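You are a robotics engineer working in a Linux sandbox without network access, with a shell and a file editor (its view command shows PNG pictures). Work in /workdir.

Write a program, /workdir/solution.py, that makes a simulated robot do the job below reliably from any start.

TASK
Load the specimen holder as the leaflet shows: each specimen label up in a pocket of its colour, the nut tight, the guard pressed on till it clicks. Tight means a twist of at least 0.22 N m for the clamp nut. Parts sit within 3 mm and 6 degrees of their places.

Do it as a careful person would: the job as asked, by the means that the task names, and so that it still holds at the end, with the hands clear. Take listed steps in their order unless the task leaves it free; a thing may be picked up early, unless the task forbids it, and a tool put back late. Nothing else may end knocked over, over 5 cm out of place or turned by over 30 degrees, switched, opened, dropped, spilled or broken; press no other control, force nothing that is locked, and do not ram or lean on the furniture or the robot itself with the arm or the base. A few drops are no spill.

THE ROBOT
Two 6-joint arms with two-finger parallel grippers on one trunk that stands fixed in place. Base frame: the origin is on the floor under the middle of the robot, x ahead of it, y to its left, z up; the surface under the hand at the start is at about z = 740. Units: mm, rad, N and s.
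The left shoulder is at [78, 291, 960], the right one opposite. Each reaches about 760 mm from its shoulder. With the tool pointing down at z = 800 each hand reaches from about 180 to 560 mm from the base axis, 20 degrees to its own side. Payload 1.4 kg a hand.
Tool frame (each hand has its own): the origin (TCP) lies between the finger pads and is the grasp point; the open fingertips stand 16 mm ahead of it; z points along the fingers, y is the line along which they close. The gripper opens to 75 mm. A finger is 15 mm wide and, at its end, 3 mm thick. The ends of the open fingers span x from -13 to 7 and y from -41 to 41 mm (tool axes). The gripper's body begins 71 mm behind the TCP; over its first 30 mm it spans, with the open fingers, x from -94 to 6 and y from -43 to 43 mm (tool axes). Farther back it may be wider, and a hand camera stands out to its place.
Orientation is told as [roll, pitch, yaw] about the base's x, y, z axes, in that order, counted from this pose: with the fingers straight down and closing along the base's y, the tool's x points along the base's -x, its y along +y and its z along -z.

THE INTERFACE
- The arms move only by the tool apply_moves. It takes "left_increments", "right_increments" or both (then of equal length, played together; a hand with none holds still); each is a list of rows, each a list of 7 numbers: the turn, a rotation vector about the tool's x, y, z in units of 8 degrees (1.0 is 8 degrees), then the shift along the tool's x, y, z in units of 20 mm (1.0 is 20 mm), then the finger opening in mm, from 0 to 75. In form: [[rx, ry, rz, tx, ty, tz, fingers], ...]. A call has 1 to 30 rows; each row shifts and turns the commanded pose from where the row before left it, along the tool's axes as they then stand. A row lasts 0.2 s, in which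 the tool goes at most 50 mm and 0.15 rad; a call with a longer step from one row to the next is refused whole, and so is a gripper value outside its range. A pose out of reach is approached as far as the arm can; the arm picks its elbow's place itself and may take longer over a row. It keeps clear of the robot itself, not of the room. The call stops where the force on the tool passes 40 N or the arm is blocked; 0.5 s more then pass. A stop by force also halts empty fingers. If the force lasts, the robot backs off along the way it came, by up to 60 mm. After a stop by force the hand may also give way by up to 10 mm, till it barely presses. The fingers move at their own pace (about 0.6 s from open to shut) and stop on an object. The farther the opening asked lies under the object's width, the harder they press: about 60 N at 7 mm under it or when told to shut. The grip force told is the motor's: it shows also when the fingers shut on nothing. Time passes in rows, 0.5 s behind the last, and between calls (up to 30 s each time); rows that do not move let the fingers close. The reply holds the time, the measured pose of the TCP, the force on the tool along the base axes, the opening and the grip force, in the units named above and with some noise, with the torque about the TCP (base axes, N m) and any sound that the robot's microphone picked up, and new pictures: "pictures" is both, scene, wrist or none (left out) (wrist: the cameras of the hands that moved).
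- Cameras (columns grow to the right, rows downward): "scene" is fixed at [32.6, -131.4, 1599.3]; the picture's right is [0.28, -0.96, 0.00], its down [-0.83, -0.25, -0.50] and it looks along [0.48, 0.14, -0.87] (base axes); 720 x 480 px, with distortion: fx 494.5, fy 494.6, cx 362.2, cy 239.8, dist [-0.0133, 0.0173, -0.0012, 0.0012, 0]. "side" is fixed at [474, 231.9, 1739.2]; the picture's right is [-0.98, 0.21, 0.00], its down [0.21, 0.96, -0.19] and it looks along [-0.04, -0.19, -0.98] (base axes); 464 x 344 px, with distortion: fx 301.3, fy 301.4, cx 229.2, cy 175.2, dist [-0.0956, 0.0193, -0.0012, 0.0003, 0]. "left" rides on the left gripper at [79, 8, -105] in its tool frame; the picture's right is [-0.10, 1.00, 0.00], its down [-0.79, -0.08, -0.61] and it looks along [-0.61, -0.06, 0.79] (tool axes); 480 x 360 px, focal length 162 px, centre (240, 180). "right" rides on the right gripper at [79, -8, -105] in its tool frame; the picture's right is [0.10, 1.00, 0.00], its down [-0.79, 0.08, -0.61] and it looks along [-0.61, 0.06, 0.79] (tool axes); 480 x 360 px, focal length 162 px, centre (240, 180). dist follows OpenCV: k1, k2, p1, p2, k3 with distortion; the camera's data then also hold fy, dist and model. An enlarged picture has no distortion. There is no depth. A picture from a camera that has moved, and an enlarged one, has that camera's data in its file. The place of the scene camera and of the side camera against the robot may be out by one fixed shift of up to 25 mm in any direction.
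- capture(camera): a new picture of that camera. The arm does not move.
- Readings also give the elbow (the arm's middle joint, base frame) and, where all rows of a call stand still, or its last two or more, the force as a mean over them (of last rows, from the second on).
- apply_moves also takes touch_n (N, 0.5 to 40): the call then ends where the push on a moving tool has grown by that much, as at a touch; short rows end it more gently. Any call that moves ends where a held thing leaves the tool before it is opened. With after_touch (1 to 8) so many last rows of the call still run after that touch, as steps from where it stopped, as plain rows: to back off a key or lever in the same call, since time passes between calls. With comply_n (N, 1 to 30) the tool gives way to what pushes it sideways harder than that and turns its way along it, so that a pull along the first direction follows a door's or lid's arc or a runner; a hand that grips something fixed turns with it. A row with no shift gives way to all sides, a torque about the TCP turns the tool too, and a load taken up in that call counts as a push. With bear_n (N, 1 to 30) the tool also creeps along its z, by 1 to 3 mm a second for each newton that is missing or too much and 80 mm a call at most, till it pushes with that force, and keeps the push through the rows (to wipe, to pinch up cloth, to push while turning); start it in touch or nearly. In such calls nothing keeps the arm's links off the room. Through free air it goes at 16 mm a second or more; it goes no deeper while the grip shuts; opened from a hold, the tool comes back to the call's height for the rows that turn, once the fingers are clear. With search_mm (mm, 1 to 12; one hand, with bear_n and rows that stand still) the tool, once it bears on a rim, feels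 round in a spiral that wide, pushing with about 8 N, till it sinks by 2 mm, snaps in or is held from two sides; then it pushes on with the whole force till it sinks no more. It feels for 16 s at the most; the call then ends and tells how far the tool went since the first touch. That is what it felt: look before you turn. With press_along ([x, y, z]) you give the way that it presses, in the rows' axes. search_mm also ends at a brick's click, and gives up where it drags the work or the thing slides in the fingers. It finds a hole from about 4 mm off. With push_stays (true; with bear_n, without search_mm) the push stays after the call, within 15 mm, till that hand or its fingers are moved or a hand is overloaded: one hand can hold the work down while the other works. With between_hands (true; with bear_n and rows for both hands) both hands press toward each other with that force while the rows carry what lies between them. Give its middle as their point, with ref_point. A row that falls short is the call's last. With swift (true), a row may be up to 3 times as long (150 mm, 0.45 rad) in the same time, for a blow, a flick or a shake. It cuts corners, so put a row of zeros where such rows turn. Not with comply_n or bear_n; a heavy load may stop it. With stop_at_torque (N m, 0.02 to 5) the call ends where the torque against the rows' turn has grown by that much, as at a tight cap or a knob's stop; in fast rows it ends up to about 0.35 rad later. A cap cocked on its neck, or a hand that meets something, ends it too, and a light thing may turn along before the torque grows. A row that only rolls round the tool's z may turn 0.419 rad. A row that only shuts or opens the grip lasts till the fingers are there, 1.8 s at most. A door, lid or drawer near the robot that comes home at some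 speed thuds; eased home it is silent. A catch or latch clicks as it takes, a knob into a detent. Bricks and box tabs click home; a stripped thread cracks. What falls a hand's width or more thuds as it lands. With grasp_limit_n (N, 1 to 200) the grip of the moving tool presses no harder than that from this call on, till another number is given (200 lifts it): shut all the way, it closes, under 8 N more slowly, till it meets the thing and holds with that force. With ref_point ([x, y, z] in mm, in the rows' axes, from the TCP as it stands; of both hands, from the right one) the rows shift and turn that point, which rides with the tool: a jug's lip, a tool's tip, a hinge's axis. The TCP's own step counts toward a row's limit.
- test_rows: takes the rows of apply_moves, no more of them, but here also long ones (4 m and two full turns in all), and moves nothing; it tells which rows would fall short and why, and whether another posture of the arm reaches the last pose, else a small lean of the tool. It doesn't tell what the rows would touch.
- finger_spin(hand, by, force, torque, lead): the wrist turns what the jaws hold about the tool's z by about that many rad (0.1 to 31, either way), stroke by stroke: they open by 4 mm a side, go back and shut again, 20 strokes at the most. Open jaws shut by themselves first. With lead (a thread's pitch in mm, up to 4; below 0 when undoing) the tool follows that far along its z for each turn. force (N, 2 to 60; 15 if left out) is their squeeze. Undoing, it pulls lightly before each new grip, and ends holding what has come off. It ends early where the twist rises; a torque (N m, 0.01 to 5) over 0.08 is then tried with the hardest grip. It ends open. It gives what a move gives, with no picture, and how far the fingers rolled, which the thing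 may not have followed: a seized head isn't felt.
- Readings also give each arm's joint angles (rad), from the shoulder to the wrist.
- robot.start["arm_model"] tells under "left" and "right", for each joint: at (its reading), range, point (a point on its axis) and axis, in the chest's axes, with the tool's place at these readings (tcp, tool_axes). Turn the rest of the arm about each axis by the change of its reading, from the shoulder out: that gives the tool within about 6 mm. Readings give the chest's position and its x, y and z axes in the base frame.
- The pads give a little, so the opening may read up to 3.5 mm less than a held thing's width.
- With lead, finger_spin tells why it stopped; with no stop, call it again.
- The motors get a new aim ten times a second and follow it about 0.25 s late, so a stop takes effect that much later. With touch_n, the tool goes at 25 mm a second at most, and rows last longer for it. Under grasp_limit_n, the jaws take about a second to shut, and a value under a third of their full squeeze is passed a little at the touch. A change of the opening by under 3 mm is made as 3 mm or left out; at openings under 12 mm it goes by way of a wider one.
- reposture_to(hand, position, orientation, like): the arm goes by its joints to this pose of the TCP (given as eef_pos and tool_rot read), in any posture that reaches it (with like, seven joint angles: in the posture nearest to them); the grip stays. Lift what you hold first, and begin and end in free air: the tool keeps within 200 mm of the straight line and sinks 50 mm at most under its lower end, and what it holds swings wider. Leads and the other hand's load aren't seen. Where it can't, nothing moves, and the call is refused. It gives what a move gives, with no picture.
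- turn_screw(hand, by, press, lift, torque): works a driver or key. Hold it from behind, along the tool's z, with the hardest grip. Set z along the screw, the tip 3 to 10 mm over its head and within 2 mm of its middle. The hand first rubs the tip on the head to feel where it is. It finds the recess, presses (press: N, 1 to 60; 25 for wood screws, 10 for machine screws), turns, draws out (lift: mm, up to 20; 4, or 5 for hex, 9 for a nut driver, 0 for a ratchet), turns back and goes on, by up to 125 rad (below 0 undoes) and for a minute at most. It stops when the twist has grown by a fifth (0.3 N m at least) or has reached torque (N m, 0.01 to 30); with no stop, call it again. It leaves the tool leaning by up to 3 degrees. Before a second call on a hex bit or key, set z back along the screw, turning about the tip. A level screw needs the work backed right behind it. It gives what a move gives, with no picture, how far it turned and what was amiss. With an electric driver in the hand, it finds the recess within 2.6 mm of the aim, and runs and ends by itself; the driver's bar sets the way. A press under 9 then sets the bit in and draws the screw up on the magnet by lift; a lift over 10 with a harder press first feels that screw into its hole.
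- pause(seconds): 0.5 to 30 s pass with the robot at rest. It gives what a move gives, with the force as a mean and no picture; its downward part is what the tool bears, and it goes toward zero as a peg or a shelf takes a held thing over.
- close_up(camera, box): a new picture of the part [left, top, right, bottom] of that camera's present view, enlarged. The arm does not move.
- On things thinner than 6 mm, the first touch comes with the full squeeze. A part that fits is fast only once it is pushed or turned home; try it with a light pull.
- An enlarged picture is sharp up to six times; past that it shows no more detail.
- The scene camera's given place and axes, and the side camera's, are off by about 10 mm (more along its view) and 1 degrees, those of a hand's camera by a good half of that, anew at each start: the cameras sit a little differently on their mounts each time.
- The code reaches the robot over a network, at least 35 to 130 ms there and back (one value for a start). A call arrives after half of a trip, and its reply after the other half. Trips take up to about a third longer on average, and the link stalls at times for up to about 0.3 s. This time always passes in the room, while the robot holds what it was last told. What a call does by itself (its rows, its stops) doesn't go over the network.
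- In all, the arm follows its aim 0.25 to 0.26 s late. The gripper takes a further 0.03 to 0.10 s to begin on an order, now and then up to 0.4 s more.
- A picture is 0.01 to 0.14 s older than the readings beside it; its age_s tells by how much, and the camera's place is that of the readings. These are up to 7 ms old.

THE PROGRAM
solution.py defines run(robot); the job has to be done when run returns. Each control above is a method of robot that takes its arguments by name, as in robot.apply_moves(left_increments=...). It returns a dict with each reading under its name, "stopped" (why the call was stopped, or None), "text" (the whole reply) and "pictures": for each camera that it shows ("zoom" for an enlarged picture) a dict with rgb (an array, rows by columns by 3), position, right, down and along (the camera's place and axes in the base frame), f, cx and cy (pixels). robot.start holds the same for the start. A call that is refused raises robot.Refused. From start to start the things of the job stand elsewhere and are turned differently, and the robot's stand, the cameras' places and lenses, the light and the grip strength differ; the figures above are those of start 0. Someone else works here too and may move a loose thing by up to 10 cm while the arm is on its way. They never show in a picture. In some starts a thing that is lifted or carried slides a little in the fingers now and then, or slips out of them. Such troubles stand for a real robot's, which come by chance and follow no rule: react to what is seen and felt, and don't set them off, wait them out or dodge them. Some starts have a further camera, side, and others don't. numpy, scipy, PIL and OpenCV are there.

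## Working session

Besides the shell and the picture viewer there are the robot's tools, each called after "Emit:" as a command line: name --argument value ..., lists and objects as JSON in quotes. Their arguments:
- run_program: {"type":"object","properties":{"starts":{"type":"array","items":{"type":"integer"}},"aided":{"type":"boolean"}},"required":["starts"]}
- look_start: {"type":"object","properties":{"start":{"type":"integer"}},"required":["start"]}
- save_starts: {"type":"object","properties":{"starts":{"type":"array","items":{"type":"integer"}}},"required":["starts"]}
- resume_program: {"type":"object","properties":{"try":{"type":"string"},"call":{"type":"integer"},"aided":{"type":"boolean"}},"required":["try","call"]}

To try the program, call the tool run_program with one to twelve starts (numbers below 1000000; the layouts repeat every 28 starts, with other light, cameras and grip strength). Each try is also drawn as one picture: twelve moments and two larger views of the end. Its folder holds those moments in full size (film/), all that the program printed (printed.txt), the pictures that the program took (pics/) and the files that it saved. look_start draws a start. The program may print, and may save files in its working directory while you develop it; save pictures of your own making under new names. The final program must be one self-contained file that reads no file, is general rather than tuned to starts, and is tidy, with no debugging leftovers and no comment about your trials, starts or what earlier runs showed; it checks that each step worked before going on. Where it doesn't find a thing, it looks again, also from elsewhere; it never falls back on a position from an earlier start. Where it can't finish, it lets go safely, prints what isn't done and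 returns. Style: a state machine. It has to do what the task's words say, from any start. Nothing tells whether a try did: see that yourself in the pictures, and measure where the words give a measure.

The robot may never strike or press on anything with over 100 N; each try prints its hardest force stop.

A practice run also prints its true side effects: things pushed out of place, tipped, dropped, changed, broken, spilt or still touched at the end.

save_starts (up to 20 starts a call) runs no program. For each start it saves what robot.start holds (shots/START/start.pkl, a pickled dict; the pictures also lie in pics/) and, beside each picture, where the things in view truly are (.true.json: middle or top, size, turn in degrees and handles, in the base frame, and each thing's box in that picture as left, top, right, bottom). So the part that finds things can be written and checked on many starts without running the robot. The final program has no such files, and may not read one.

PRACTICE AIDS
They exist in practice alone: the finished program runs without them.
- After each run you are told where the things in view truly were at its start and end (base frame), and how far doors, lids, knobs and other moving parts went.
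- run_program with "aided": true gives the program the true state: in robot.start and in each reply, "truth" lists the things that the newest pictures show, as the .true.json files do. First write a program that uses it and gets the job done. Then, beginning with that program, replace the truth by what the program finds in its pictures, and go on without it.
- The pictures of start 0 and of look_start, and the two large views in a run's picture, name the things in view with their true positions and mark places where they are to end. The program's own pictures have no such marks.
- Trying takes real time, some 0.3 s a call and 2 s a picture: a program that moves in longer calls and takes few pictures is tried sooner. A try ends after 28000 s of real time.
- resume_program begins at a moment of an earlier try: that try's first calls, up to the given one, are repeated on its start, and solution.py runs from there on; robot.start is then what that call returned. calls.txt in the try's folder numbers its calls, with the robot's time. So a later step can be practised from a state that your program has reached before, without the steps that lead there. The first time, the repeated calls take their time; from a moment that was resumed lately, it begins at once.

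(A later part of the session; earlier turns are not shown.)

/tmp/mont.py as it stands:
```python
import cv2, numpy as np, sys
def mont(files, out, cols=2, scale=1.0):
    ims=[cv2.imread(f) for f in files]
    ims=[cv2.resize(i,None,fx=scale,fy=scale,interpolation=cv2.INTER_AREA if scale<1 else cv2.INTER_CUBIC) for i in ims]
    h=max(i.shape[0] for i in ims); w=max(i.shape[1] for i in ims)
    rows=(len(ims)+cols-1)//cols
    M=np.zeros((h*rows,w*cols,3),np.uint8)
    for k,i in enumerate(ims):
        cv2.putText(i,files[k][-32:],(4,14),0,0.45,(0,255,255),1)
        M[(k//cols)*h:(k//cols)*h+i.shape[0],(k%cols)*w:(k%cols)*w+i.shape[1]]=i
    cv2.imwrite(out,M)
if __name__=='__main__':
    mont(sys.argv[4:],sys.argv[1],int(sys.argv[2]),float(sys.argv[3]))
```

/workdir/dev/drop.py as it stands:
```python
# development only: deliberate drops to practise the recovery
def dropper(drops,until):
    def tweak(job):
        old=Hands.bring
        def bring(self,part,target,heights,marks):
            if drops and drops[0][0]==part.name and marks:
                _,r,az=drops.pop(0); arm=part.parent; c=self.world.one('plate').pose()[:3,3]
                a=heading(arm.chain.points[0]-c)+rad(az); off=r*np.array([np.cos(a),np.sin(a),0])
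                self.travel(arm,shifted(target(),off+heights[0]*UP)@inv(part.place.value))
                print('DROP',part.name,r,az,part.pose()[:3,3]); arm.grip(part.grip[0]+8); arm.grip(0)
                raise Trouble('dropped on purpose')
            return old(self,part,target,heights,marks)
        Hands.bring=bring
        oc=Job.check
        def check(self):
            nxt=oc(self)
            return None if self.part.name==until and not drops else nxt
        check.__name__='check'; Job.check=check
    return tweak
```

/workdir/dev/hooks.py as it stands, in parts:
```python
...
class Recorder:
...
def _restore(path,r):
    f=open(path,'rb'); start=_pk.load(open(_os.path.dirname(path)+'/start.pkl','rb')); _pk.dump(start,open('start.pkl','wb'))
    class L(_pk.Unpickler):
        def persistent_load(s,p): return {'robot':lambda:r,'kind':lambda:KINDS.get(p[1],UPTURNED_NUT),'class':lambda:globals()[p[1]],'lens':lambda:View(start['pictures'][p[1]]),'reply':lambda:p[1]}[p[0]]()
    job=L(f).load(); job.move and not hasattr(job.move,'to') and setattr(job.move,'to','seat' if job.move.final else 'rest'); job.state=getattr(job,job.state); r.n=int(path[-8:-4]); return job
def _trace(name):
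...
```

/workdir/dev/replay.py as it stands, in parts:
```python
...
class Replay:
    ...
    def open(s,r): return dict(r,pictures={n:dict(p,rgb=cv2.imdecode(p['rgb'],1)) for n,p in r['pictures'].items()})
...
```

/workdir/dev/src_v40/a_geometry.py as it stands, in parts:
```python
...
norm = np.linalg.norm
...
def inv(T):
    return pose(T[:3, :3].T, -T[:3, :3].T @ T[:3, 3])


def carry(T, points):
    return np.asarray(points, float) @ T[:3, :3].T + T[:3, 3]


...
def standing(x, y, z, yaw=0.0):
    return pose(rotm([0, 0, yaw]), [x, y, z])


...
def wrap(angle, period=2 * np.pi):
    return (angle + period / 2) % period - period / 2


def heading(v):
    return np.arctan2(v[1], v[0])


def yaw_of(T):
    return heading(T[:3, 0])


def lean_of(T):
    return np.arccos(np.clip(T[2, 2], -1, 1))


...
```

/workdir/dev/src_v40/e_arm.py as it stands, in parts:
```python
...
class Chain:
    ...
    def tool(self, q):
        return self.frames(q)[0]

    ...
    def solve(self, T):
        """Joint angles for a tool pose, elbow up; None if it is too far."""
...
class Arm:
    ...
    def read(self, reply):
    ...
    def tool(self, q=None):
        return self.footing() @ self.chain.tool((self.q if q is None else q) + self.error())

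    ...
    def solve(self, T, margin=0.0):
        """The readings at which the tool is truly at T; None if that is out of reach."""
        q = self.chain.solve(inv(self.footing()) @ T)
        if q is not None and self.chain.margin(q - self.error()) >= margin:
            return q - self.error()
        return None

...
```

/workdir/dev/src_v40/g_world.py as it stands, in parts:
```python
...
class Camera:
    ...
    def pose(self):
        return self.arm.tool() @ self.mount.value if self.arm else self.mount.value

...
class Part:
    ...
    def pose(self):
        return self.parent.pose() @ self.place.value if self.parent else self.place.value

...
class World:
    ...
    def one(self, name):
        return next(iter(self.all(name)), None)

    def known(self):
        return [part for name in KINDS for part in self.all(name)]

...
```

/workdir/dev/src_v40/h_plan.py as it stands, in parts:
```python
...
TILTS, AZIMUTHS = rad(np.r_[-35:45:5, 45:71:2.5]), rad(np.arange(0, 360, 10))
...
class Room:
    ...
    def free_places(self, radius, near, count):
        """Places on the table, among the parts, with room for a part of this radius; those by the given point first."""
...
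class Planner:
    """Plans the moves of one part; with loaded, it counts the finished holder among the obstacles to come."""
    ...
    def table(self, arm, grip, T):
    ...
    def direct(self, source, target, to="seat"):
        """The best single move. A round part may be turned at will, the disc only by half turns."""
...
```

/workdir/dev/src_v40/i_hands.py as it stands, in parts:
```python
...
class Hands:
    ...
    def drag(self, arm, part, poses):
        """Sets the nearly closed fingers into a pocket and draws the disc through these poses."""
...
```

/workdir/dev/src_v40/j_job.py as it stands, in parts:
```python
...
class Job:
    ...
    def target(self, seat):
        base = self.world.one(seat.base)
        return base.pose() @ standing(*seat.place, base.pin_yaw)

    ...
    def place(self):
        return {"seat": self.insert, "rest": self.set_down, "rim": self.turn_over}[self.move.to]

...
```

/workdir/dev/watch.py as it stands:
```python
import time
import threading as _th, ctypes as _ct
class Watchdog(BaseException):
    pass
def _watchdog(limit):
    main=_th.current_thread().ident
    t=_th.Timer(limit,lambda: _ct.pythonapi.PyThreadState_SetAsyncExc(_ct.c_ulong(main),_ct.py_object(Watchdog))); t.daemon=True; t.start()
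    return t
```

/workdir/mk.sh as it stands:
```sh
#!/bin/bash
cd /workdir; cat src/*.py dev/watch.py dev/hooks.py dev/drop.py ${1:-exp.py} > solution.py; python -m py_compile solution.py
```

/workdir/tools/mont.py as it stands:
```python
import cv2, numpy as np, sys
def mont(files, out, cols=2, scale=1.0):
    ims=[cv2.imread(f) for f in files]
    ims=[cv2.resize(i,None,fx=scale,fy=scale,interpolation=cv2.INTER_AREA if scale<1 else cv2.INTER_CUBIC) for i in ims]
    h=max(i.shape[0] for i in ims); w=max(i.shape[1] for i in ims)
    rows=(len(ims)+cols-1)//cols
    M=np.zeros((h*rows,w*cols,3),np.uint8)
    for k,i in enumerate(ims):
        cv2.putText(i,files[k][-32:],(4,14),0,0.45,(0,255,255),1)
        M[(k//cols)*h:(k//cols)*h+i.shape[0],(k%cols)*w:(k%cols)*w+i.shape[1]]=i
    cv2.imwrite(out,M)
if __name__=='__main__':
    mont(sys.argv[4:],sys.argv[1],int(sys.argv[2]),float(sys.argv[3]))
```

View /workdir/runs/043_start1011/film.png

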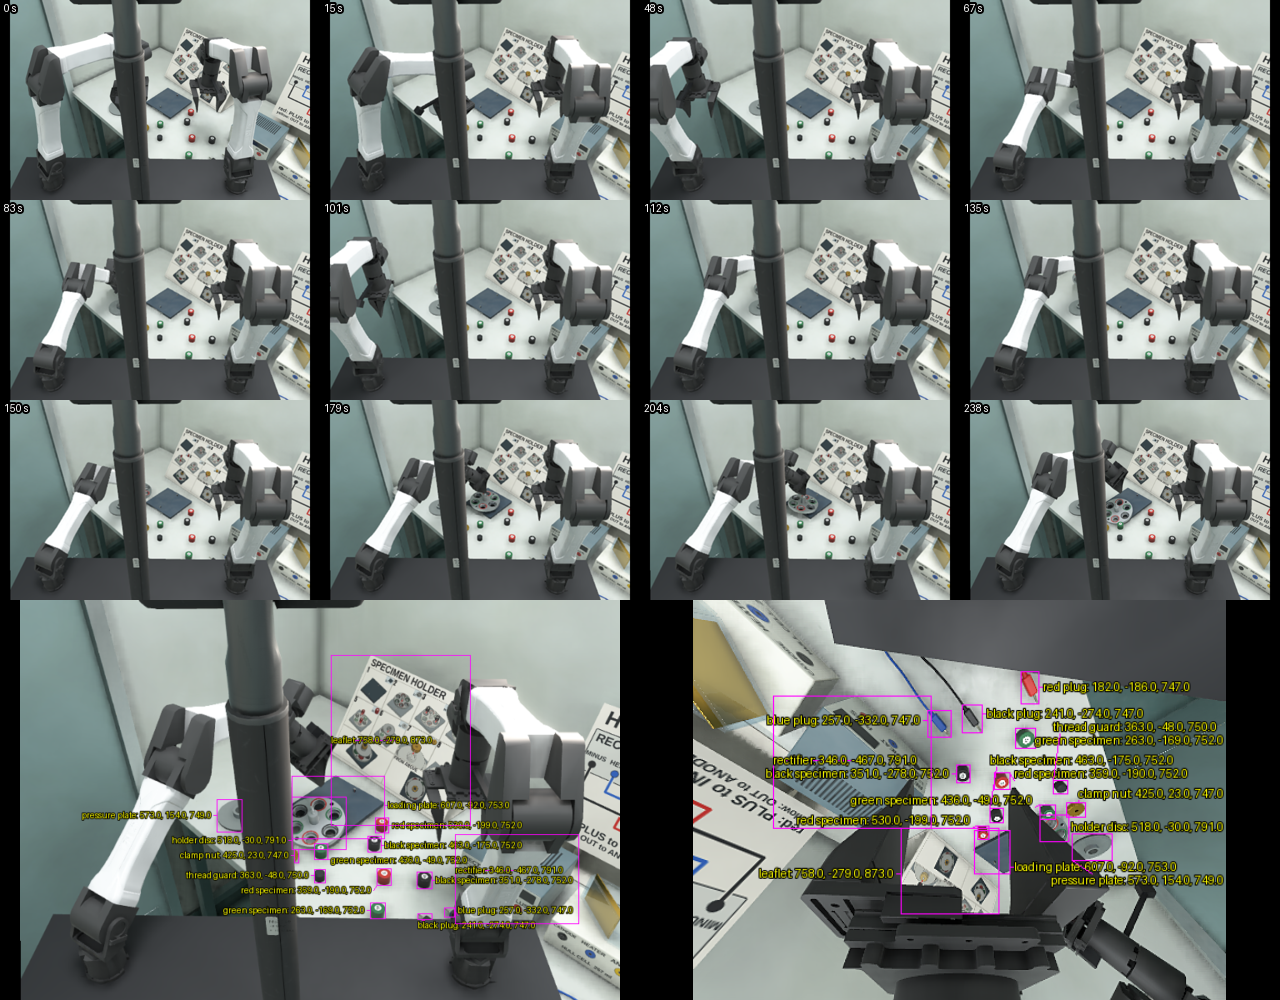

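```bash
cd /workdir && ls runs/043_start1011/ck*; sed -n 125,141p src/d_parts.py; cat > /tmp/p1.py <<'EOF'
exec(open('/tmp/n1.py').read().split('def case')[0])
log=pickle.load(open('/workdir/runs/043_start1011/rec.pkl','rb'))
class Fake:
    Refused=Exception; start=dict(log[0][2],pictures={}); n=0
def load(ck,run_='043_start1011'): return _restore(f'/workdir/runs/{run_}/ck{ck:04d}.pkl',Recorder(Fake()))
def show(t,name):
    print(name,'min',t.min().round(1))
    for i,row in enumerate(t):
        if np.isfinite(row).any(): print('  %5.1f'%np.degrees(TILTS[i]),''.join('.' if np.isinf(s) else str(min(int(s/3),9)) for s in row))
if __name__=='__main__' and len(sys.argv)>1:
    job=load(37); w=job.world; d=w.one('disc'); P=Planner(w,d); seat=job.target(job.seats[0])
    print('disc',P.source[:3,3],np.degrees(yaw_of(P.source)),'seat',seat[:3,3],np.degrees(yaw_of(seat)))
    for arm,grip in P.ways:
        show(P.table(arm,grip,P.source),f'src {arm.hand} {grip}'); show(P.table(arm,grip,seat),f'seat {arm.hand} {grip}')
    print(P.after.free_places(75,np.array([400.,0,0]),4),P.after.free_places(75,P.source[:3,3],3))
    print('drag',[(P.source@T)[:3,3].round() for T in P.drag()[1]])
EOF
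python /tmp/p1.py 1
```

```text
runs/043_start1011/ck0013.pkl
runs/043_start1011/ck0037.pkl
runs/043_start1011/ck0047.pkl
runs/043_start1011/ck0049.pkl
runs/043_start1011/ck0051.pkl
runs/043_start1011/ck0053.pkl
runs/043_start1011/ck0065.pkl
runs/043_start1011/ck0073.pkl
runs/043_start1011/ck0087.pkl
runs/043_start1011/ck0089.pkl
runs/043_start1011/ck0091.pkl
runs/043_start1011/ck0093.pkl
    def __init__(self, shape, solids, grips=(), period=0.0, weight=0.0, number=1):
        self.shape, self.solids, self.grips = shape, solids, grips
        self.period, self.weight, self.number = period, weight, number
        self.radius, self.height = solids[0][0], solids[-1][2]


KINDS = {
    "plate": Kind(plate_shape, [(PLATE_HALF, 0, PLATE_TOP)], period=np.pi / 2),
    "disc": Kind(disc_shape, [(DISC_RADIUS, 0, DISC_TOP), (13, DISC_TOP, POST_TOP), (4, POST_TOP, STUD_TOP)],
                 [(26, 22), (8, 53)], period=np.pi, weight=4.5),
    "pressure plate": Kind(pressure_plate_shape, [(60, 0, 6), (20, 6, 19)], [(40, 8)], weight=2.5),
    "nut": Kind(nut_shape(1), [(21, 0, 14)], [(41, 2.5)], weight=1.0),
    "guard": Kind(guard_shape, [(12, 0, 21)], [(24, 6), (24, 13)]),
    **{colour: Kind(specimen_shape(colour), [(15, 0, 24)], [(30, 12.5)], number=2) for colour in TINT}}
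UPTURNED_NUT = Kind(nut_shape(-1), [(21, 0, 14)], [(41, 2.0)], weight=1.0)

Traceback (most recent call last):
  File "/tmp/p1.py", line 11, in <module>
    job=load(37); w=job.world; d=w.one('disc'); P=Planner(w,d); seat=job.target(job.seats[0])
  File "/tmp/p1.py", line 5, in load
    def load(ck,run_='043_start1011'): return _restore(f'/workdir/runs/{run_}/ck{ck:04d}.pkl',Recorder(Fake()))
                                              ~~~~~~~~^^^^^^^^^^^^^^^^^^^^^^^^^^^^^^^^^^^^^^^^^^^^^^^^^^^^^^^^^
  File "solution.py", line 2245, in _restore
AttributeError: 'list' object has no attribute 'final'
```

```bash
cd /workdir && sed -i "s/job.move and not hasattr(job.move,'to') and setattr/hasattr(job.move,'final') and setattr/" dev/hooks.py && ./mk.sh && python /tmp/p1.py 1
```

```text
disc [744.9 132.4 740. ] 31.571935168196543 seat [615.5 -97.1 756.4] 137.11775072187856
src left (26, 22) min inf
seat left (26, 22) min 5.6
   52.5 ...............................3223.
   55.0 ...............................2122.
   57.5 ..............................211334
   60.0 ..............................2223..
   62.5 6............................42224..
   65.0 5............................43334..
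   67.5 8............................88888..
src left (8, 53) min 10.9
   60.0 4.................................33
   62.5 4................................433
   65.0 66...............................366
   67.5 .6..............................74..
   70.0 .8..............................88..
seat left (8, 53) min 7.5
   52.5 ................................33..
   55.0 ...............................2222.
   57.5 ..............................322223
   60.0 ..............................222222
   62.5 4............................4222222
   65.0 3............................3322333
   67.5 4............................3333444
   70.0 5............................33335..
src right (26, 22) min inf
seat right (26, 22) min 1.4
   25.0 100012..............................
   30.0 0000000...........................10
   35.0 00000001.........................100
   40.0 000000013.......................3100
   45.0 000000013.......................1110
   47.5 110011113.......................1111
   50.0 111111113.......................1111
   52.5 111111124.......................1111
   55.0 111111124.......................1211
   57.5 313332234.......................2333
   60.0 31...5554.......................23..
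   62.5 42.....64.......................24..
   65.0 43.....659......................34..
   67.5 88.....899......................88..
src right (8, 53) min inf
seat right (8, 53) min 3.5
   25.0 .2223...............................
   30.0 1111112...........................21
   35.0 11111112.........................211
   40.0 111111114........................111
   45.0 111111112.......................2111
   47.5 111111123.......................2111
   50.0 111111124.......................2211
   52.5 111111224.......................2221
   55.0 222222224.......................2222
   57.5 222222235.......................2222
   60.0 222222235.......................2222
   62.5 222222235.......................2222
   65.0 323332335.......................3333
   67.5 4344433459......................3444
   70.0 53...55458......................35..
[array([715.,  70., 740.]), array([730., 130., 740.])] [array([745., 130., 740.]), array([715.,  70., 740.])]
drag [array([680., 135., 764.]), array([674., 143., 764.]), array([668., 151., 764.]), array([663., 159., 765.]), array([657., 167., 765.])]
```

```bash
cd /workdir/runs/043_start1011 && python /workdir/tools/mont.py /tmp/m1.png 3 0.7 o042.jpg o055.jpg o071.jpg o075.jpg o078.jpg o020.jpg; cat > /tmp/p2.py <<'EOF'
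exec(open('/tmp/p1.py').read().split("if __name__")[0])
for ck in (47,53,73,87):
    job=load(ck); d=job.world.one('disc'); T=d.place.value; print(ck,'in hand',T[:3,3],'yaw rel',np.degrees(wrap(yaw_of(d.pose())-heading(d.parent.tool()[:3,2]))).round(1),'lean',np.degrees(lean_of(d.pose())).round(1),'stud at',carry(T,[0,0,60]),'open',d.parent.opening)
    G=job.target(job.seat)@inv(T)
    for G in (G,job.target(job.seat)@standing(0,0,0,np.pi)@inv(T)): print('    az',np.degrees(heading(G[:3,2])).round(1),'tilt',np.degrees(np.arccos(-G[2,2])).round(1),d.parent.solve(G,-1))
for n in range(72,86):
    r=log[n][2]; print(n,log[n][0],r.get('left_eef_pos'),r.get('left_opening'),r.get('stopped'),[ (t['middle'],t.get('turn')) for t in r.get('truth',[]) if 'disc' in t['name']])
EOF
python /tmp/p2.py
```

```text
47 in hand [55.3  0.  39.1] yaw rel 31.5 lean 0.1 stud at [ 2.   0.  11.7] open 7.0
    az 105.7 tilt 62.8 None
    az -74.3 tilt 62.8 None
53 in hand [55.3  0.  39.1] yaw rel 31.6 lean 0.7 stud at [ 2.   0.  11.7] open 7.0
    az 105.7 tilt 62.8 None
    az -74.3 tilt 62.8 None
73 in hand [52.8 -0.  42.3] yaw rel 20.2 lean 0.1 stud at [-0.4 -0.  14.5] open 7.0
    az 117.1 tilt 62.4 None
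    az -62.9 tilt 62.4 [ 0.5  1.2  0.8  0.1  1.1 -0.3]
87 in hand [47.   0.7 54.7] yaw rel 21.8 lean 2.0 stud at [ 2.2  0.2 14.8] open 7.0
    az 116.8 tilt 48.3 None
    az -63.2 tilt 48.3 NoneTraceback (most recent call last):
  File "/tmp/p2.py", line 7, in <module>
    r=log[n][2]; print(n,log[n][0],r.get('left_eef_pos'),r.get('left_opening'),r.get('stopped'),[ (t['middle'],t.get('turn')) for t in r.get('truth',[]) if 'disc' in t['name']])
                                                                                                   ~^^^^^^^^^^
KeyError: 'middle'
```

View /tmp/m1.png

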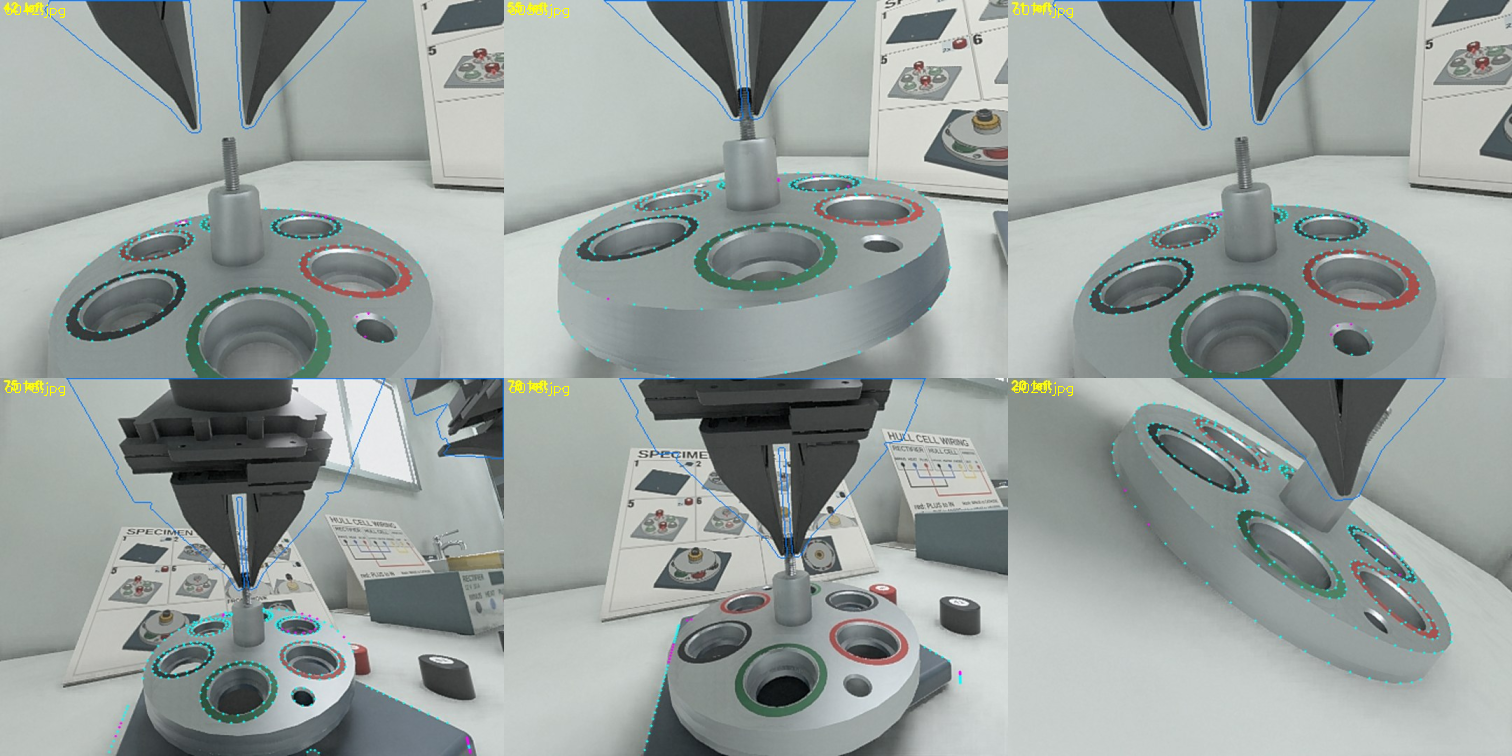

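```bash
cd /workdir && cat > /tmp/p3.py <<'EOF'
exec(open('/tmp/p1.py').read().split("if __name__")[0])
job=load(37); w=job.world; d=w.one('disc'); P=Planner(w,d); seat=job.target(job.seats[0])
for xy in ((715,70),(705,70)):
    T=standing(*xy,740,0)
    for arm,grip in P.ways[:2]: show(P.table(arm,grip,T),f'{xy} {arm.hand} {grip}')
small=[p for p in w.known() if p.name not in('plate','disc')]
room=P.after; keep=room.things
room.things=[t for t in keep if t[1] or t[2][0][0]==5]
pl=room.free_places(75,np.array([400.,0,0]),6); print(pl)
for place in pl:
    best=min(((P.direct(P.source,s,'rest').cost+P.direct(s,seat).cost,np.degrees(y)) for y in AZIMUTHS[:18] for s in [standing(*place,y)]))
    print(place,best,[(p.name,round(norm((p.pose()[:3,3]-place)[:2])-p.kind.radius-75)) for p in small if norm((p.pose()[:3,3]-place)[:2])-p.kind.radius-75<30])
EOF
python /tmp/p3.py; grep -h "^PICK d" runs/03[0-9]_start*/log.txt /dev/null -H | cut -c1-140
```

```text
(715, 70) left (26, 22) min 11.4
   55.0 ..................................74
   57.5 ...................................3
   60.0 6...................................
(715, 70) left (8, 53) min 8.7
   55.0 ..................................3.
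   57.5 .................................323
   60.0 3...............................3222
   62.5 35..............................3333
   65.0 33.............................56663
   67.5 43.............................4...4
   70.0 64.............................8...7
(705, 70) left (26, 22) min 7.1
   52.5 .................................433
   55.0 3...............................7652
   57.5 3..................................3
   60.0 45..................................
(705, 70) left (8, 53) min 7.7
   52.5 .................................434
   55.0 4...............................4222
   57.5 2...............................3222
   60.0 24.............................42222
   62.5 23.............................43332
   65.0 33.............................46663
   67.5 436............................6...4
   70.0 547...........................97...7
[array([415., -65., 740.]), array([475.,  10., 740.]), array([ 385., -125.,  740.]), array([520.,  55., 740.]), array([ 400., -185.,  740.]), array([ 340., -170.,  740.])]
[415. -65. 740.] (np.float64(18.12344057750252), np.float64(160.0)) [('nut', -9), ('guard', -38), ('green', -53)]
[475.  10. 740.] (np.float64(18.330809940226374), np.float64(0.0)) [('nut', -52), ('green', -22)]
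[ 385. -125.  740.] (np.float64(18.15300231924514), np.float64(150.0)) [('guard', -11), ('black', 12), ('green', 7), ('red', -16)]
[520.  55. 740.] (np.float64(19.005265124096006), np.float64(20.0)) [('pressure plate', -22), ('nut', -1)]
[ 400. -185.  740.] (np.float64(18.466599722366723), np.float64(130.0)) [('black', -20), ('black', 20), ('red', -53)]
[ 340. -170.  740.] (np.float64(19.954586977950534), np.float64(110.0)) [('black', 26), ('green', -16), ('red', -55)]
runs/030_start0/log.txt:PICK disc [740.4 155.6] left grip (26, 22) tilt 53 az 350 cost 20.8 final False t 26
runs/030_start0/log.txt:PICK disc [655.1 115. ] left grip (26, 22) tilt 35 az 350 cost 6.3 final True t 89
runs/030_start17/log.txt:PICK disc [743.3 166.6] left grip (26, 22) tilt 55 az 350 cost 25.3 final False t 122
runs/030_start17/log.txt:PICK disc [684.  145.1] left grip (26, 22) tilt 40 az 350 cost 8.3 final True t 182
runs/030_start3/log.txt:PICK drag [792.6 128.7] left 9 poses tilt 57
runs/030_start3/log.txt:PICK disc [737.7 133.4] left grip (8, 53) tilt 60 az 350 cost 60.7 final False t 108
runs/030_start3/log.txt:PICK disc [699.4  68.7] left grip (26, 22) tilt 55 az 350 cost 33.8 final True t 152
runs/030_start4/log.txt:PICK disc [585.1 279.7] left grip (26, 22) tilt 30 az 80 cost 6.9 final True t 28
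runs/034_start10/log.txt:PICK disc [737.1  47.1] left grip (8, 53) tilt 63 az 340 cost 20.9 final False t 42
runs/034_start10/log.txt:PICK disc [400.4 -52.7] right grip (26, 22) tilt 20 az 40 cost 1.4 final True t 91
runs/034_start5/log.txt:PICK disc [633.4 314.4] left grip (26, 22) tilt 35 az 330 cost 4.9 final True t 26
runs/034_start7/log.txt:PICK disc [720.6  83.8] left grip (26, 22) tilt 55 az 340 cost 22.3 final False t 41
runs/034_start7/log.txt:PICK disc [655.2  69.2] left grip (26, 22) tilt 40 az 340 cost 7.2 final True t 90
runs/034_start8/log.txt:PICK drag [772.6  43.4] left 11 poses tilt 55
runs/034_start8/log.txt:PICK disc [695.8  76.4] left grip (26, 22) tilt 50 az 340 cost 20.9 final False t 85
runs/034_start8/log.txt:PICK disc [ 444.5 -170.1] right grip (26, 22) tilt 25 az 70 cost 3.8 final True t 138
runs/035_start11/log.txt:PICK disc [715.5 135.5] left grip (26, 22) tilt 50 az 340 cost 21.5 final True t 28
runs/035_start3/log.txt:PICK drag [796.9 129.1] left 9 poses tilt 57
runs/035_start5/log.txt:PICK disc [632.8 313.8] left grip (26, 22) tilt 35 az 330 cost 4.9 final True t 26
runs/035_start9/log.txt:PICK disc [747.5 161.9] left grip (26, 22) tilt 55 az 350 cost 25.9 final False t 27
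runs/035_start9/log.txt:PICK disc [699.5 174.1] left grip (26, 22) tilt 40 az 0 cost 9.1 final True t 85
runs/036_start12/log.txt:PICK disc [641.1  52.4] left grip (26, 22) tilt 40 az 340 cost 7.4 final True t 28
runs/036_start13/log.txt:PICK disc [728. 166.] left grip (26, 22) tilt 50 az 350 cost 15.4 final False t 25
runs/036_start13/log.txt:PICK disc [ 447.5 -200.3] right grip (26, 22) tilt 25 az 0 cost 2.6 final True t 86
runs/036_start14/log.txt:PICK disc [738.3 103.1] left grip (8, 53) tilt 60 az 350 cost 38.0 final False t 28
runs/036_start14/log.txt:PICK disc [699.5  99.8] left grip (26, 22) tilt 48 az 340 cost 19.3 final True t 83
runs/036_start15/log.txt:PICK disc [504.1 290.2] left grip (26, 22) tilt 15 az 40 cost 1.0 final True t 59
runs/037_start100/log.txt:PICK disc [762.6 101.2] left grip (8, 53) tilt 65 az 350 cost 53.3 final False t 25
runs/037_start100/log.txt:PICK disc [730.   99.3] left grip (26, 22) tilt 55 az 350 cost 30.8 final True t 78
runs/037_start19/log.txt:PICK disc [438.4 547.4] left grip (26, 22) tilt 10 az 350 cost 1.0 final True t 27
runs/037_start203/log.txt:PICK disc [721.6  88. ] left grip (26, 22) tilt 55 az 340 cost 22.1 final False t 52
runs/037_start203/log.txt:PICK disc [654.5  69.4] left grip (26, 22) tilt 40 az 340 cost 7.2 final True t 112
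runs/037_start57/log.txt:PICK disc [460.3 752.3] left grip (26, 22) tilt 30 az 50 cost 3.8 final True t 42
```

```bash
cd /workdir && sed -n 44,183p src/g_world.py; cat dev/plan_eval.py | head -50
```

```text
        return self.arm.tool() @ self.mount.value if self.arm else self.mount.value

    def frame(self, points):
        """The box of the camera's picture that just holds these points."""
        size = np.array([self.lens.width, self.lens.height])
        pixels = self.lens.image(carry(inv(self.pose()), points)).clip(0, size)
        half = size / 2 * np.clip((np.ptp(pixels, axis=0) / size).max(), 1 / 5, 1)
        middle = np.clip((pixels.min(0) + pixels.max(0)) / 2, half, size - half)
        return [int(round(v)) for v in (*(middle - half), *(middle + half))]


class Part:
    """place is its pose on its parent: the arm that holds it, the part that it sits on, or None for the table."""

    def __init__(self, name, place):
        self.name, self.kind, self.place = name, KINDS[name], place
        self.parent, self.grip, self.failed_moves = None, None, []
        self.sightings, self.pin_votes = {}, np.zeros(2)

    @property
    def held(self):
        return isinstance(self.parent, Arm)

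    @property
    def unknowns(self):
        return [self.place] + (self.parent.unknowns if self.parent else [])

    @property
    def bottom(self):
        """The lowest part of the stack that this one is in."""
        return self.parent.bottom if isinstance(self.parent, Part) else self

    @property
    def sure(self):
        """Whether it has been seen from two places at least and, if it is the plate, its pins as well."""
        return len(self.sightings) > 1 and (self.name != "plate" or np.ptp(self.pin_votes) > 0.2)

    @property
    def pin_yaw(self):
        return self.pin_votes.argmax() * np.pi / 2

    def pose(self):
        return self.parent.pose() @ self.place.value if self.parent else self.place.value

    def hull(self, margin=0.0):
        radius = self.kind.radius * (1.4 if self.name == "plate" else 1.0) + margin
        rings = [circle(radius, z, count=12) for z in (-margin, self.kind.solids[0][2])]
        return carry(self.pose(), np.vstack(rings + [(self.kind.height + margin) * UP]))


class World:
    def __init__(self, robot):
        self.robot, self.belief = robot, Belief()
        self.arms = {hand: Arm(robot, hand, self.belief) for hand in ("left", "right")}
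        self.cameras = {name: Camera(name, robot.start, self.belief, self.arms.get(name))
                        for name in ("scene", "side", "left", "right") if name in robot.start["pictures"]}
        self.parts, self.cleared = [], []

    def all(self, name):
        """The parts of a kind: those in hand or in place, and then the ones seen most often."""
        parts = [part for part in self.parts if part.name == name and part.sightings]
        parts.sort(key=lambda part: (part.parent is None, not part.sure, -sum(part.sightings.values())))
        return parts[:KINDS[name].number]

    def one(self, name):
        return next(iter(self.all(name)), None)

    def known(self):
        return [part for name in KINDS for part in self.all(name)]

    def missing(self):
        return [name for name, kind in KINDS.items() if sum(part.sure for part in self.all(name)) < kind.number]

    def attach(self, part, parent, sigmas, adjust=lambda T: T):
        """Hands a part over to a new parent; adjust tells how that changes its pose on the parent."""
        self.belief.redefine(part.place, lambda: adjust(inv(parent.pose()) @ part.pose() if parent else part.pose()),
                             part.unknowns + (parent.unknowns if parent else []), sigmas)
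        part.parent = parent

    def lose(self, part, shift=0.0):
        """Takes a part to be anywhere on the table round about, until it is seen again."""
        T = shifted(part.pose(), shift)
        self.attach(part, None, ON_TABLE, lambda _: standing(T[0, 3], T[1, 3], TABLE, yaw_of(T)))
        part.sightings = {}

    def look(self, camera, points=None):
        """A new picture, enlarged on these points if they are given, with the robot masked in it."""
        if points is None:
            view = View(self.robot.capture(camera=camera.name)["pictures"][camera.name], camera.white)
            camera.white = view.white
        else:
            reply = self.robot.close_up(camera=camera.name, box=camera.frame(points))
            view = View(reply["pictures"]["zoom"], camera.white)
        view.camera = camera
        return self.masked(view)

    def masked(self, view):
        view.T, view.hidden[:] = view.camera.pose(), 0
        for arm in self.arms.values():
            links = [] if arm is view.camera.arm else link_pieces(arm)
            for piece in [carry(arm.tool(), piece) for piece in hand_pieces(arm.opening)] + links:
                points = carry(inv(view.T), piece)
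                if points[:, 2].min() > 20:
                    view.cover(points, view.hidden, 0.006 * view.f[0] + 1)
        return view

    def take(self, view, predict, unknowns, fit, size, period=2 * np.pi, trial=False):
        """Feeds a fit to the filter, allowing for the errors of the model; or only tells how unlikely it is."""
        T, doubt = self.belief.doubt(predict, unknowns)
        yaw = yaw_of(inv(fit.T) @ T)
        D = standing(0, 0, 0, yaw - wrap(yaw, period) if period else yaw)
        seen, M = fit.T @ D, np.kron(np.eye(2), D[:3, :3])
        eye = inv(seen)[:3, 3]
        pixels, across = view.f[0] * size / norm(eye), 0.15 + 0.3 * norm(eye) / view.f[0]
        floor = np.diag([0.004 + 0.4 / pixels] * 2 + [0.003 + 0.3 / pixels if period else 10.0] + [across] * 3) ** 2
        floor[3:, 3:] += np.outer(eye, eye) * (0.002 + 0.3 / pixels) ** 2
        soften = np.linalg.inv(np.eye(6) + M.T @ fit.info @ M @ floor)
        information, pull = soften @ M.T @ fit.info @ M, soften @ M.T @ fit.pull
        if trial:
            miss = twist(inv(seen) @ T)
            return miss @ np.linalg.solve(np.eye(6) + information @ doubt, information @ miss)
        self.belief.update(predict, unknowns, seen, information, pull)
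        view.T = view.camera.pose()

    def take_part(self, view, part, fit, trial=False):
        return self.take(view, lambda: inv(view.camera.pose()) @ part.pose(), view.camera.unknowns + part.unknowns,
                         fit, part.kind.radius, part.kind.period, trial)

    def calibrate(self, arm):
        """Finds where the hand's camera sits from the fingers that it shows."""
        camera = self.cameras[arm.hand]
        view = self.look(camera, carry(arm.tool(), box((-40, 10), (-62, 62), (-30, 30))))
        view.hidden[:] = 0
        T, doubt = self.belief.doubt(lambda: inv(camera.mount.value), [camera.mount])
        spread = np.sqrt(np.trace(doubt[3:, 3:])) * view.f[0] / norm(T[:3, 3])
        fit = Fit(view, fingers_shape(arm.opening), T).slide(1.6 * spread + 3)
        fit.refine(doubt * 2, (0.4 * spread + 4, 8, 5, 3), T)
        if fit.support > 0.7:
            self.take(view, lambda: inv(camera.mount.value), [camera.mount], fit, 40.0)
        return fit.support > 0.7
exec(open('/workdir/dev/off.py').read())
from multiprocessing import Pool
NAME={'loading plate':'plate','holder disc':'disc','black specimen':'black','green specimen':'green','red specimen':'red','pressure plate':'pressure plate','clamp nut':'nut','thread guard':'guard'}
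class R: pass
def one(s):
    r=R(); r.start=pickle.load(open(f'/workdir/shots/{s}/start.pkl','rb')); w=World(r); t0=time.process_time()
    for t in truth(s):
        if t['name'] in NAME:
            w.parts.append(Part(NAME[t['name']],w.belief.add(standing(*t['centre'][:2],TABLE,rad(t['yaw']-90)),ON_TABLE))); w.parts[-1].sightings={1:1,2:1}; w.parts[-1].pin_votes[0]=1
    plate=w.one('plate').pose(); D=plate@standing(0,0,16); out=[]; free=list(POCKETS)
    far=lambda p:min(norm((p.pose()[:3,3]-a.chain.points[0])[:2]) for a in w.arms.values())
    say=lambda name,m:out.append(f"{name[:3]}{'' if m.final else '>'}{m.arm.hand[0].upper()}{np.degrees(m.tilt):.0f}{'s' if m.grip!=KINDS[name].grips[0] else ''}/{m.cost:.0f}")
    for p in w.known():
        if p.name not in ('plate','disc') and (P:=Planner(w,p,True)).hemmed_in():
            m=P.relay(P.picking,Move(np.inf)); out.append('EARLY')
            if m.arm: say(p.name,m); w.cleared.append(p.hull()); p.place.value=m.target
    for name in ['disc','black','green','red','pressure plate','nut','guard']:
        for p in w.all(name):
            for n in range(4):
                seats=[D] if name=='disc' else [D@standing(*c,2) for k,c in free if k==name] if name in TINT else [D@standing(0,0,{'pressure plate':26,'nut':52,'guard':59}[name])]
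                P=Planner(w,p); w.cleared.append(p.hull())
                if name=='disc' and n==0: out.append(f'[{far(p):.0f} {P.picking(P.source):.0f}]')
                if name=='disc' and P.picking(P.source)>14:
                    a,ps=P.drag()
                    if a:
                        ps=[P.source@T for T in ps]; d=(carry(ps[-1],[0,0,16])-carry(ps[0],[0,0,16]))*[1,1,0]; p.place.value=shifted(P.source,d)
                        out.append(f'DRAG{norm(d):.0f}@{np.degrees(np.arccos(-ps[0][2,2])):.0f}-{np.degrees(np.arccos(-ps[-1][2,2])):.0f}r{np.degrees(a.solve(ps[0])[5]):.0f}c{max(P.after.strain(a,T,hand_points(0)) for T in ps):.0f}[{far(p):.0f}]'); continue
                m=P.plan(seats,6+4*n)
                if not np.isfinite(m.cost): out.append(f'{name[:3]}:NONE({far(p):.0f})'); p.place.value=seats[0]; break
                if m.cost>7 or n or name=='disc': say(name,m)
                p.place.value=m.target
                if m.final: free=[(k,c) for k,c in free if norm((D@standing(*c,2)-m.target)[:3,3])>1]; break
    return f'{s} '+' '.join(out)+f' ({time.process_time()-t0:.0f}s)'
if __name__=='__main__':
    cv2.setNumThreads(1)
    for l in Pool(2).map(one,[int(a) for a in sys.argv[1:]] or range(20),1): print(l)
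```

```bash
cd /workdir && grep -v "^PART" runs/030_start3/log.txt | cut -c1-150 | sed -n 5,75p; grep -v "^ \|^PART" runs/030_start3/log.txt | cut -c1-150 | tail -22
```

```text
pins [[0.0, 0.97]] missing []
== tidy [13] t 29
== drag [13] t 29
PICK drag [792.6 128.7] left 9 poses tilt 57
  [16] disc: sup 0.96 n 280 chi 7 moved [8.2 0.2 9.8]
  [19] disc: sup 0.95 n 279 chi 17 moved [ 2.4 -1.  -2.5]
  [22] settle [ 5.1 -0.2 13.4] 1.5deg -> [-0.3 -0.6  0.7] 0.5deg in 3
  [27] settle [ 3.6 -1.1 12.1] 1.2deg -> [-0.7 -0.4  0.6] 0.4deg in 4
  [28] press 7.0: dz -2.1 F [-7.2  1.8  5.5]
== search [32] t 99
== search [34] t 101
== search [37] t 108
PICK disc [737.7 133.4] left grip (8, 53) tilt 60 az 350 cost 60.7 final False t 108
  [40] disc: sup 0.96 n 192 chi 1 moved [-0.6  0.2  0.8]
  [42] disc: sup 0.96 n 249 chi 3 moved [-1.   0.6 -0.3]
  [42] settle [1.7 0.7 4.1] 0.6deg
  [43] settle [0.3 0.9 1.2] 0.1deg
== set_down [44] t 129
  [46] disc(held): sup 0.97 n 279 chi 0 moved [-0.   0.1 -0.4]
  [48] disc(held): sup 0.96 n 279 chi 0 moved [-0. -0. -0.]
  [52] settle [-0.5  0.7  5.8] 0.3deg -> [ 0.3 -1.5  1.7] 0.5deg in 4
  [53] pressed (2.0,): off [-0.6 -1.3  1.1] lean 0.1 F [-6.2  1.9 -0.1]
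PICK disc [699.4  68.7] left grip (26, 22) tilt 55 az 350 cost 33.8 final True t 152
  [60] disc: sup 0.99 n 203 chi 0 moved [ 0.5 -0.1  0.8]
  [62] disc: sup 0.98 n 278 chi 3 moved [-2.1  0.2 -0.6]
  [62] settle [ 0.5 -1.9  0.6] 0.5deg
  [64] settle [ 0.2 -0.5  2.2] 0.1deg -> [ 0.2 -0.5  1. ] 0.2deg in 1
  [68] plate: sup 0.79 n 70 chi 2 moved [1.8 0.5 0.9]
  [68] disc(held): sup 0.89 n 144 chi 3 moved [-0.9  1.4 -2.4]
  [71] plate: sup 0.70 n 57 chi 16 moved [-1.9 -0.   0.1]
  [71] disc(held): sup 0.90 n 144 chi 0 moved [-0.1  0.1 -0.1]
  [73] settle [-2.6 -2.2  1.3] 0.7deg -> [-0.3 -0.1 -0.1] 0.6deg in 2
  [74] pressed (): off [ 0.6 -0.7  6.9] lean 0.6 F [-1.   0.2 -0.9]
  [75] pressed (): off [ 0.3 -1.4  6. ] lean 0.3 F [ 0.4 -0.6 -1.5]
  [76] pressed (): off [ 0.1 -2.2  6.5] lean 0.4 F [-0.6 -0.5 -1.4]
  [77] pressed (): off [ 0.3 -2.   7.5] lean 0.5 F [-0.1 -0.4 -1.1]
  [78] pressed (): off [ 2.  -1.1  7.5] lean 0.6 F [-0.2 -0.5 -1.1]
  [79] pressed (): off [ 2.9 -0.6  7.6] lean 0.7 F [ 1.   0.2 -0.5]
  [80] pressed (): off [ 2.4 -0.8  6.7] lean 0.7 F [ 0.7 -0.1 -1.5]
  [81] pressed (): off [ 1.6 -1.9  7.9] lean 0.6 F [-6.1  4.1 -1.1]
  [82] pressed (): off [ 0.1 -3.2  5.7] lean 0.4 F [-5.4  2.3 -0.9]
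  [83] pressed (): off [-1.  -4.5  5.9] lean 0.5 F [-6.4  2.9 -0.7]
  [84] pressed (): off [-0.1 -3.6  7.9] lean 0.5 F [-2.6  1.  -0.5]
  [85] pressed (): off [ 2.6 -0.3  8.1] lean 0.6 F [ 1.6  0.  -1. ]
  [86] pressed (): off [ 3.2 -1.2  8.4] lean 0.6 F [-0.8  1.6 -1.4]
  [87] pressed (): off [ 2.2 -1.1  5.7] lean 0.3 F [ 1.   0.5 -1.4]
  [88] pressed (): off [ 1.3 -3.4  6.9] lean 0.6 F [ 0.6 -0.5 -1.6]
  [89] pressed (): off [ 0.9 -4.5  6.8] lean 0.8 F [ 0.4 -1.1 -1.4]
Trouble: the disc does not go in
== recover [89] t 255
== search [91] t 258
  [94] plate: sup 0.88 n 58 chi 1 moved [-0.4 -0.9  1. ]
  [94] disc(held): sup 0.88 n 144 chi 0 moved [-0.  0. -0.]
  [97] plate: sup 0.79 n 53 chi 0 moved [ 0.1 -0.   0.6]
  [97] disc(held): sup 0.88 n 144 chi 0 moved [-0.  0. -0.]
  [101] settle [-2.5  2.3 -1. ] 0.7deg -> [-1.   1.   0.1] 0.4deg in 4
  [102] pressed (): off [-1.   0.2  7.5] lean 0.2 F [-10.8   7.2   0.6]
  [103] pressed (): off [ 0.1 -0.4  7.7] lean 0.3 F [-11.1   6.3   1. ]
  [104] pressed (): off [-1.  -0.7  6. ] lean 0.2 F [-9.   4.9  0.2]
  [105] pressed (): off [0.9 0.3 7.9] lean 0.3 F [-8.2  5.4  0.1]
  [106] pressed (): off [-0.1 -2.8  5.8] lean 0.5 F [-4.1  1.9 -0.9]
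  [107] pressed (): off [ 0.1 -3.3  5. ] lean 0.4 F [-2.8  0.5 -1.2]
  [108] pressed (): off [ 0.6 -3.5  6.3] lean 0.5 F [-1.8  0.3 -1.5]
  [109] pressed (): off [ 2.5 -0.7  6.2] lean 0.5 F [-2.6  1.9 -1.1]
  [110] pressed (): off [ 0.9 -0.5  5.5] lean 0.3 F [ 0.2  0.4 -1.8]
  [111] pressed (): off [-0.2 -3.3  6.2] lean 0.4 F [ 0.3 -0.7 -1.5]
  [112] pressed (): off [ 0.1 -2.8  6.7] lean 0.5 F [-1.2  0.3 -1. ]
  [113] pressed (): off [3.2 0.2 8.3] lean 0.7 F [-6.   4.5  0.1]
  [114] pressed (): off [ 2.6 -1.   5.1] lean 0.7 F [-4.6  3.7 -1.2]
  [115] pressed (): off [2.8 0.  3. ] lean 0.5 F [-2.8  2.1 -1.4]
  [116] pressed (4.0,): off [-0.4  0.1 -0.2] lean 0.1 F [-5.1  5.4  2.1]
== search [356] t 829
== search [360] t 839
PICK pressure plate [422.8   8.2] right grip (40, 8) tilt 25 az 40 cost 13.2 final True t 839
Trouble: the pressure plate is not where it was
== recover [362] t 851
== search [364] t 854
== search [366] t 856
== search [369] t 862
== search [371] t 870
== search [374] t 878
== search [381] t 884
PICK pressure plate [422.1   7.8] left grip (40, 8) tilt 10 az 270 cost 14.3 final False t 884
Trouble: the pressure plate is not where it was
== recover [383] t 904
== search [385] t 907
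== search [387] t 909
== search [390] t 917
PICK pressure plate [422.1   5.7] right grip (40, 8) tilt 5 az 80 cost 14.7 final False t 917
Trouble: the pressure plate is not where it was
== recover [392] t 929
== finish [394] t 932
Not done: pressure plate, nut, guard, tightening the nut
```

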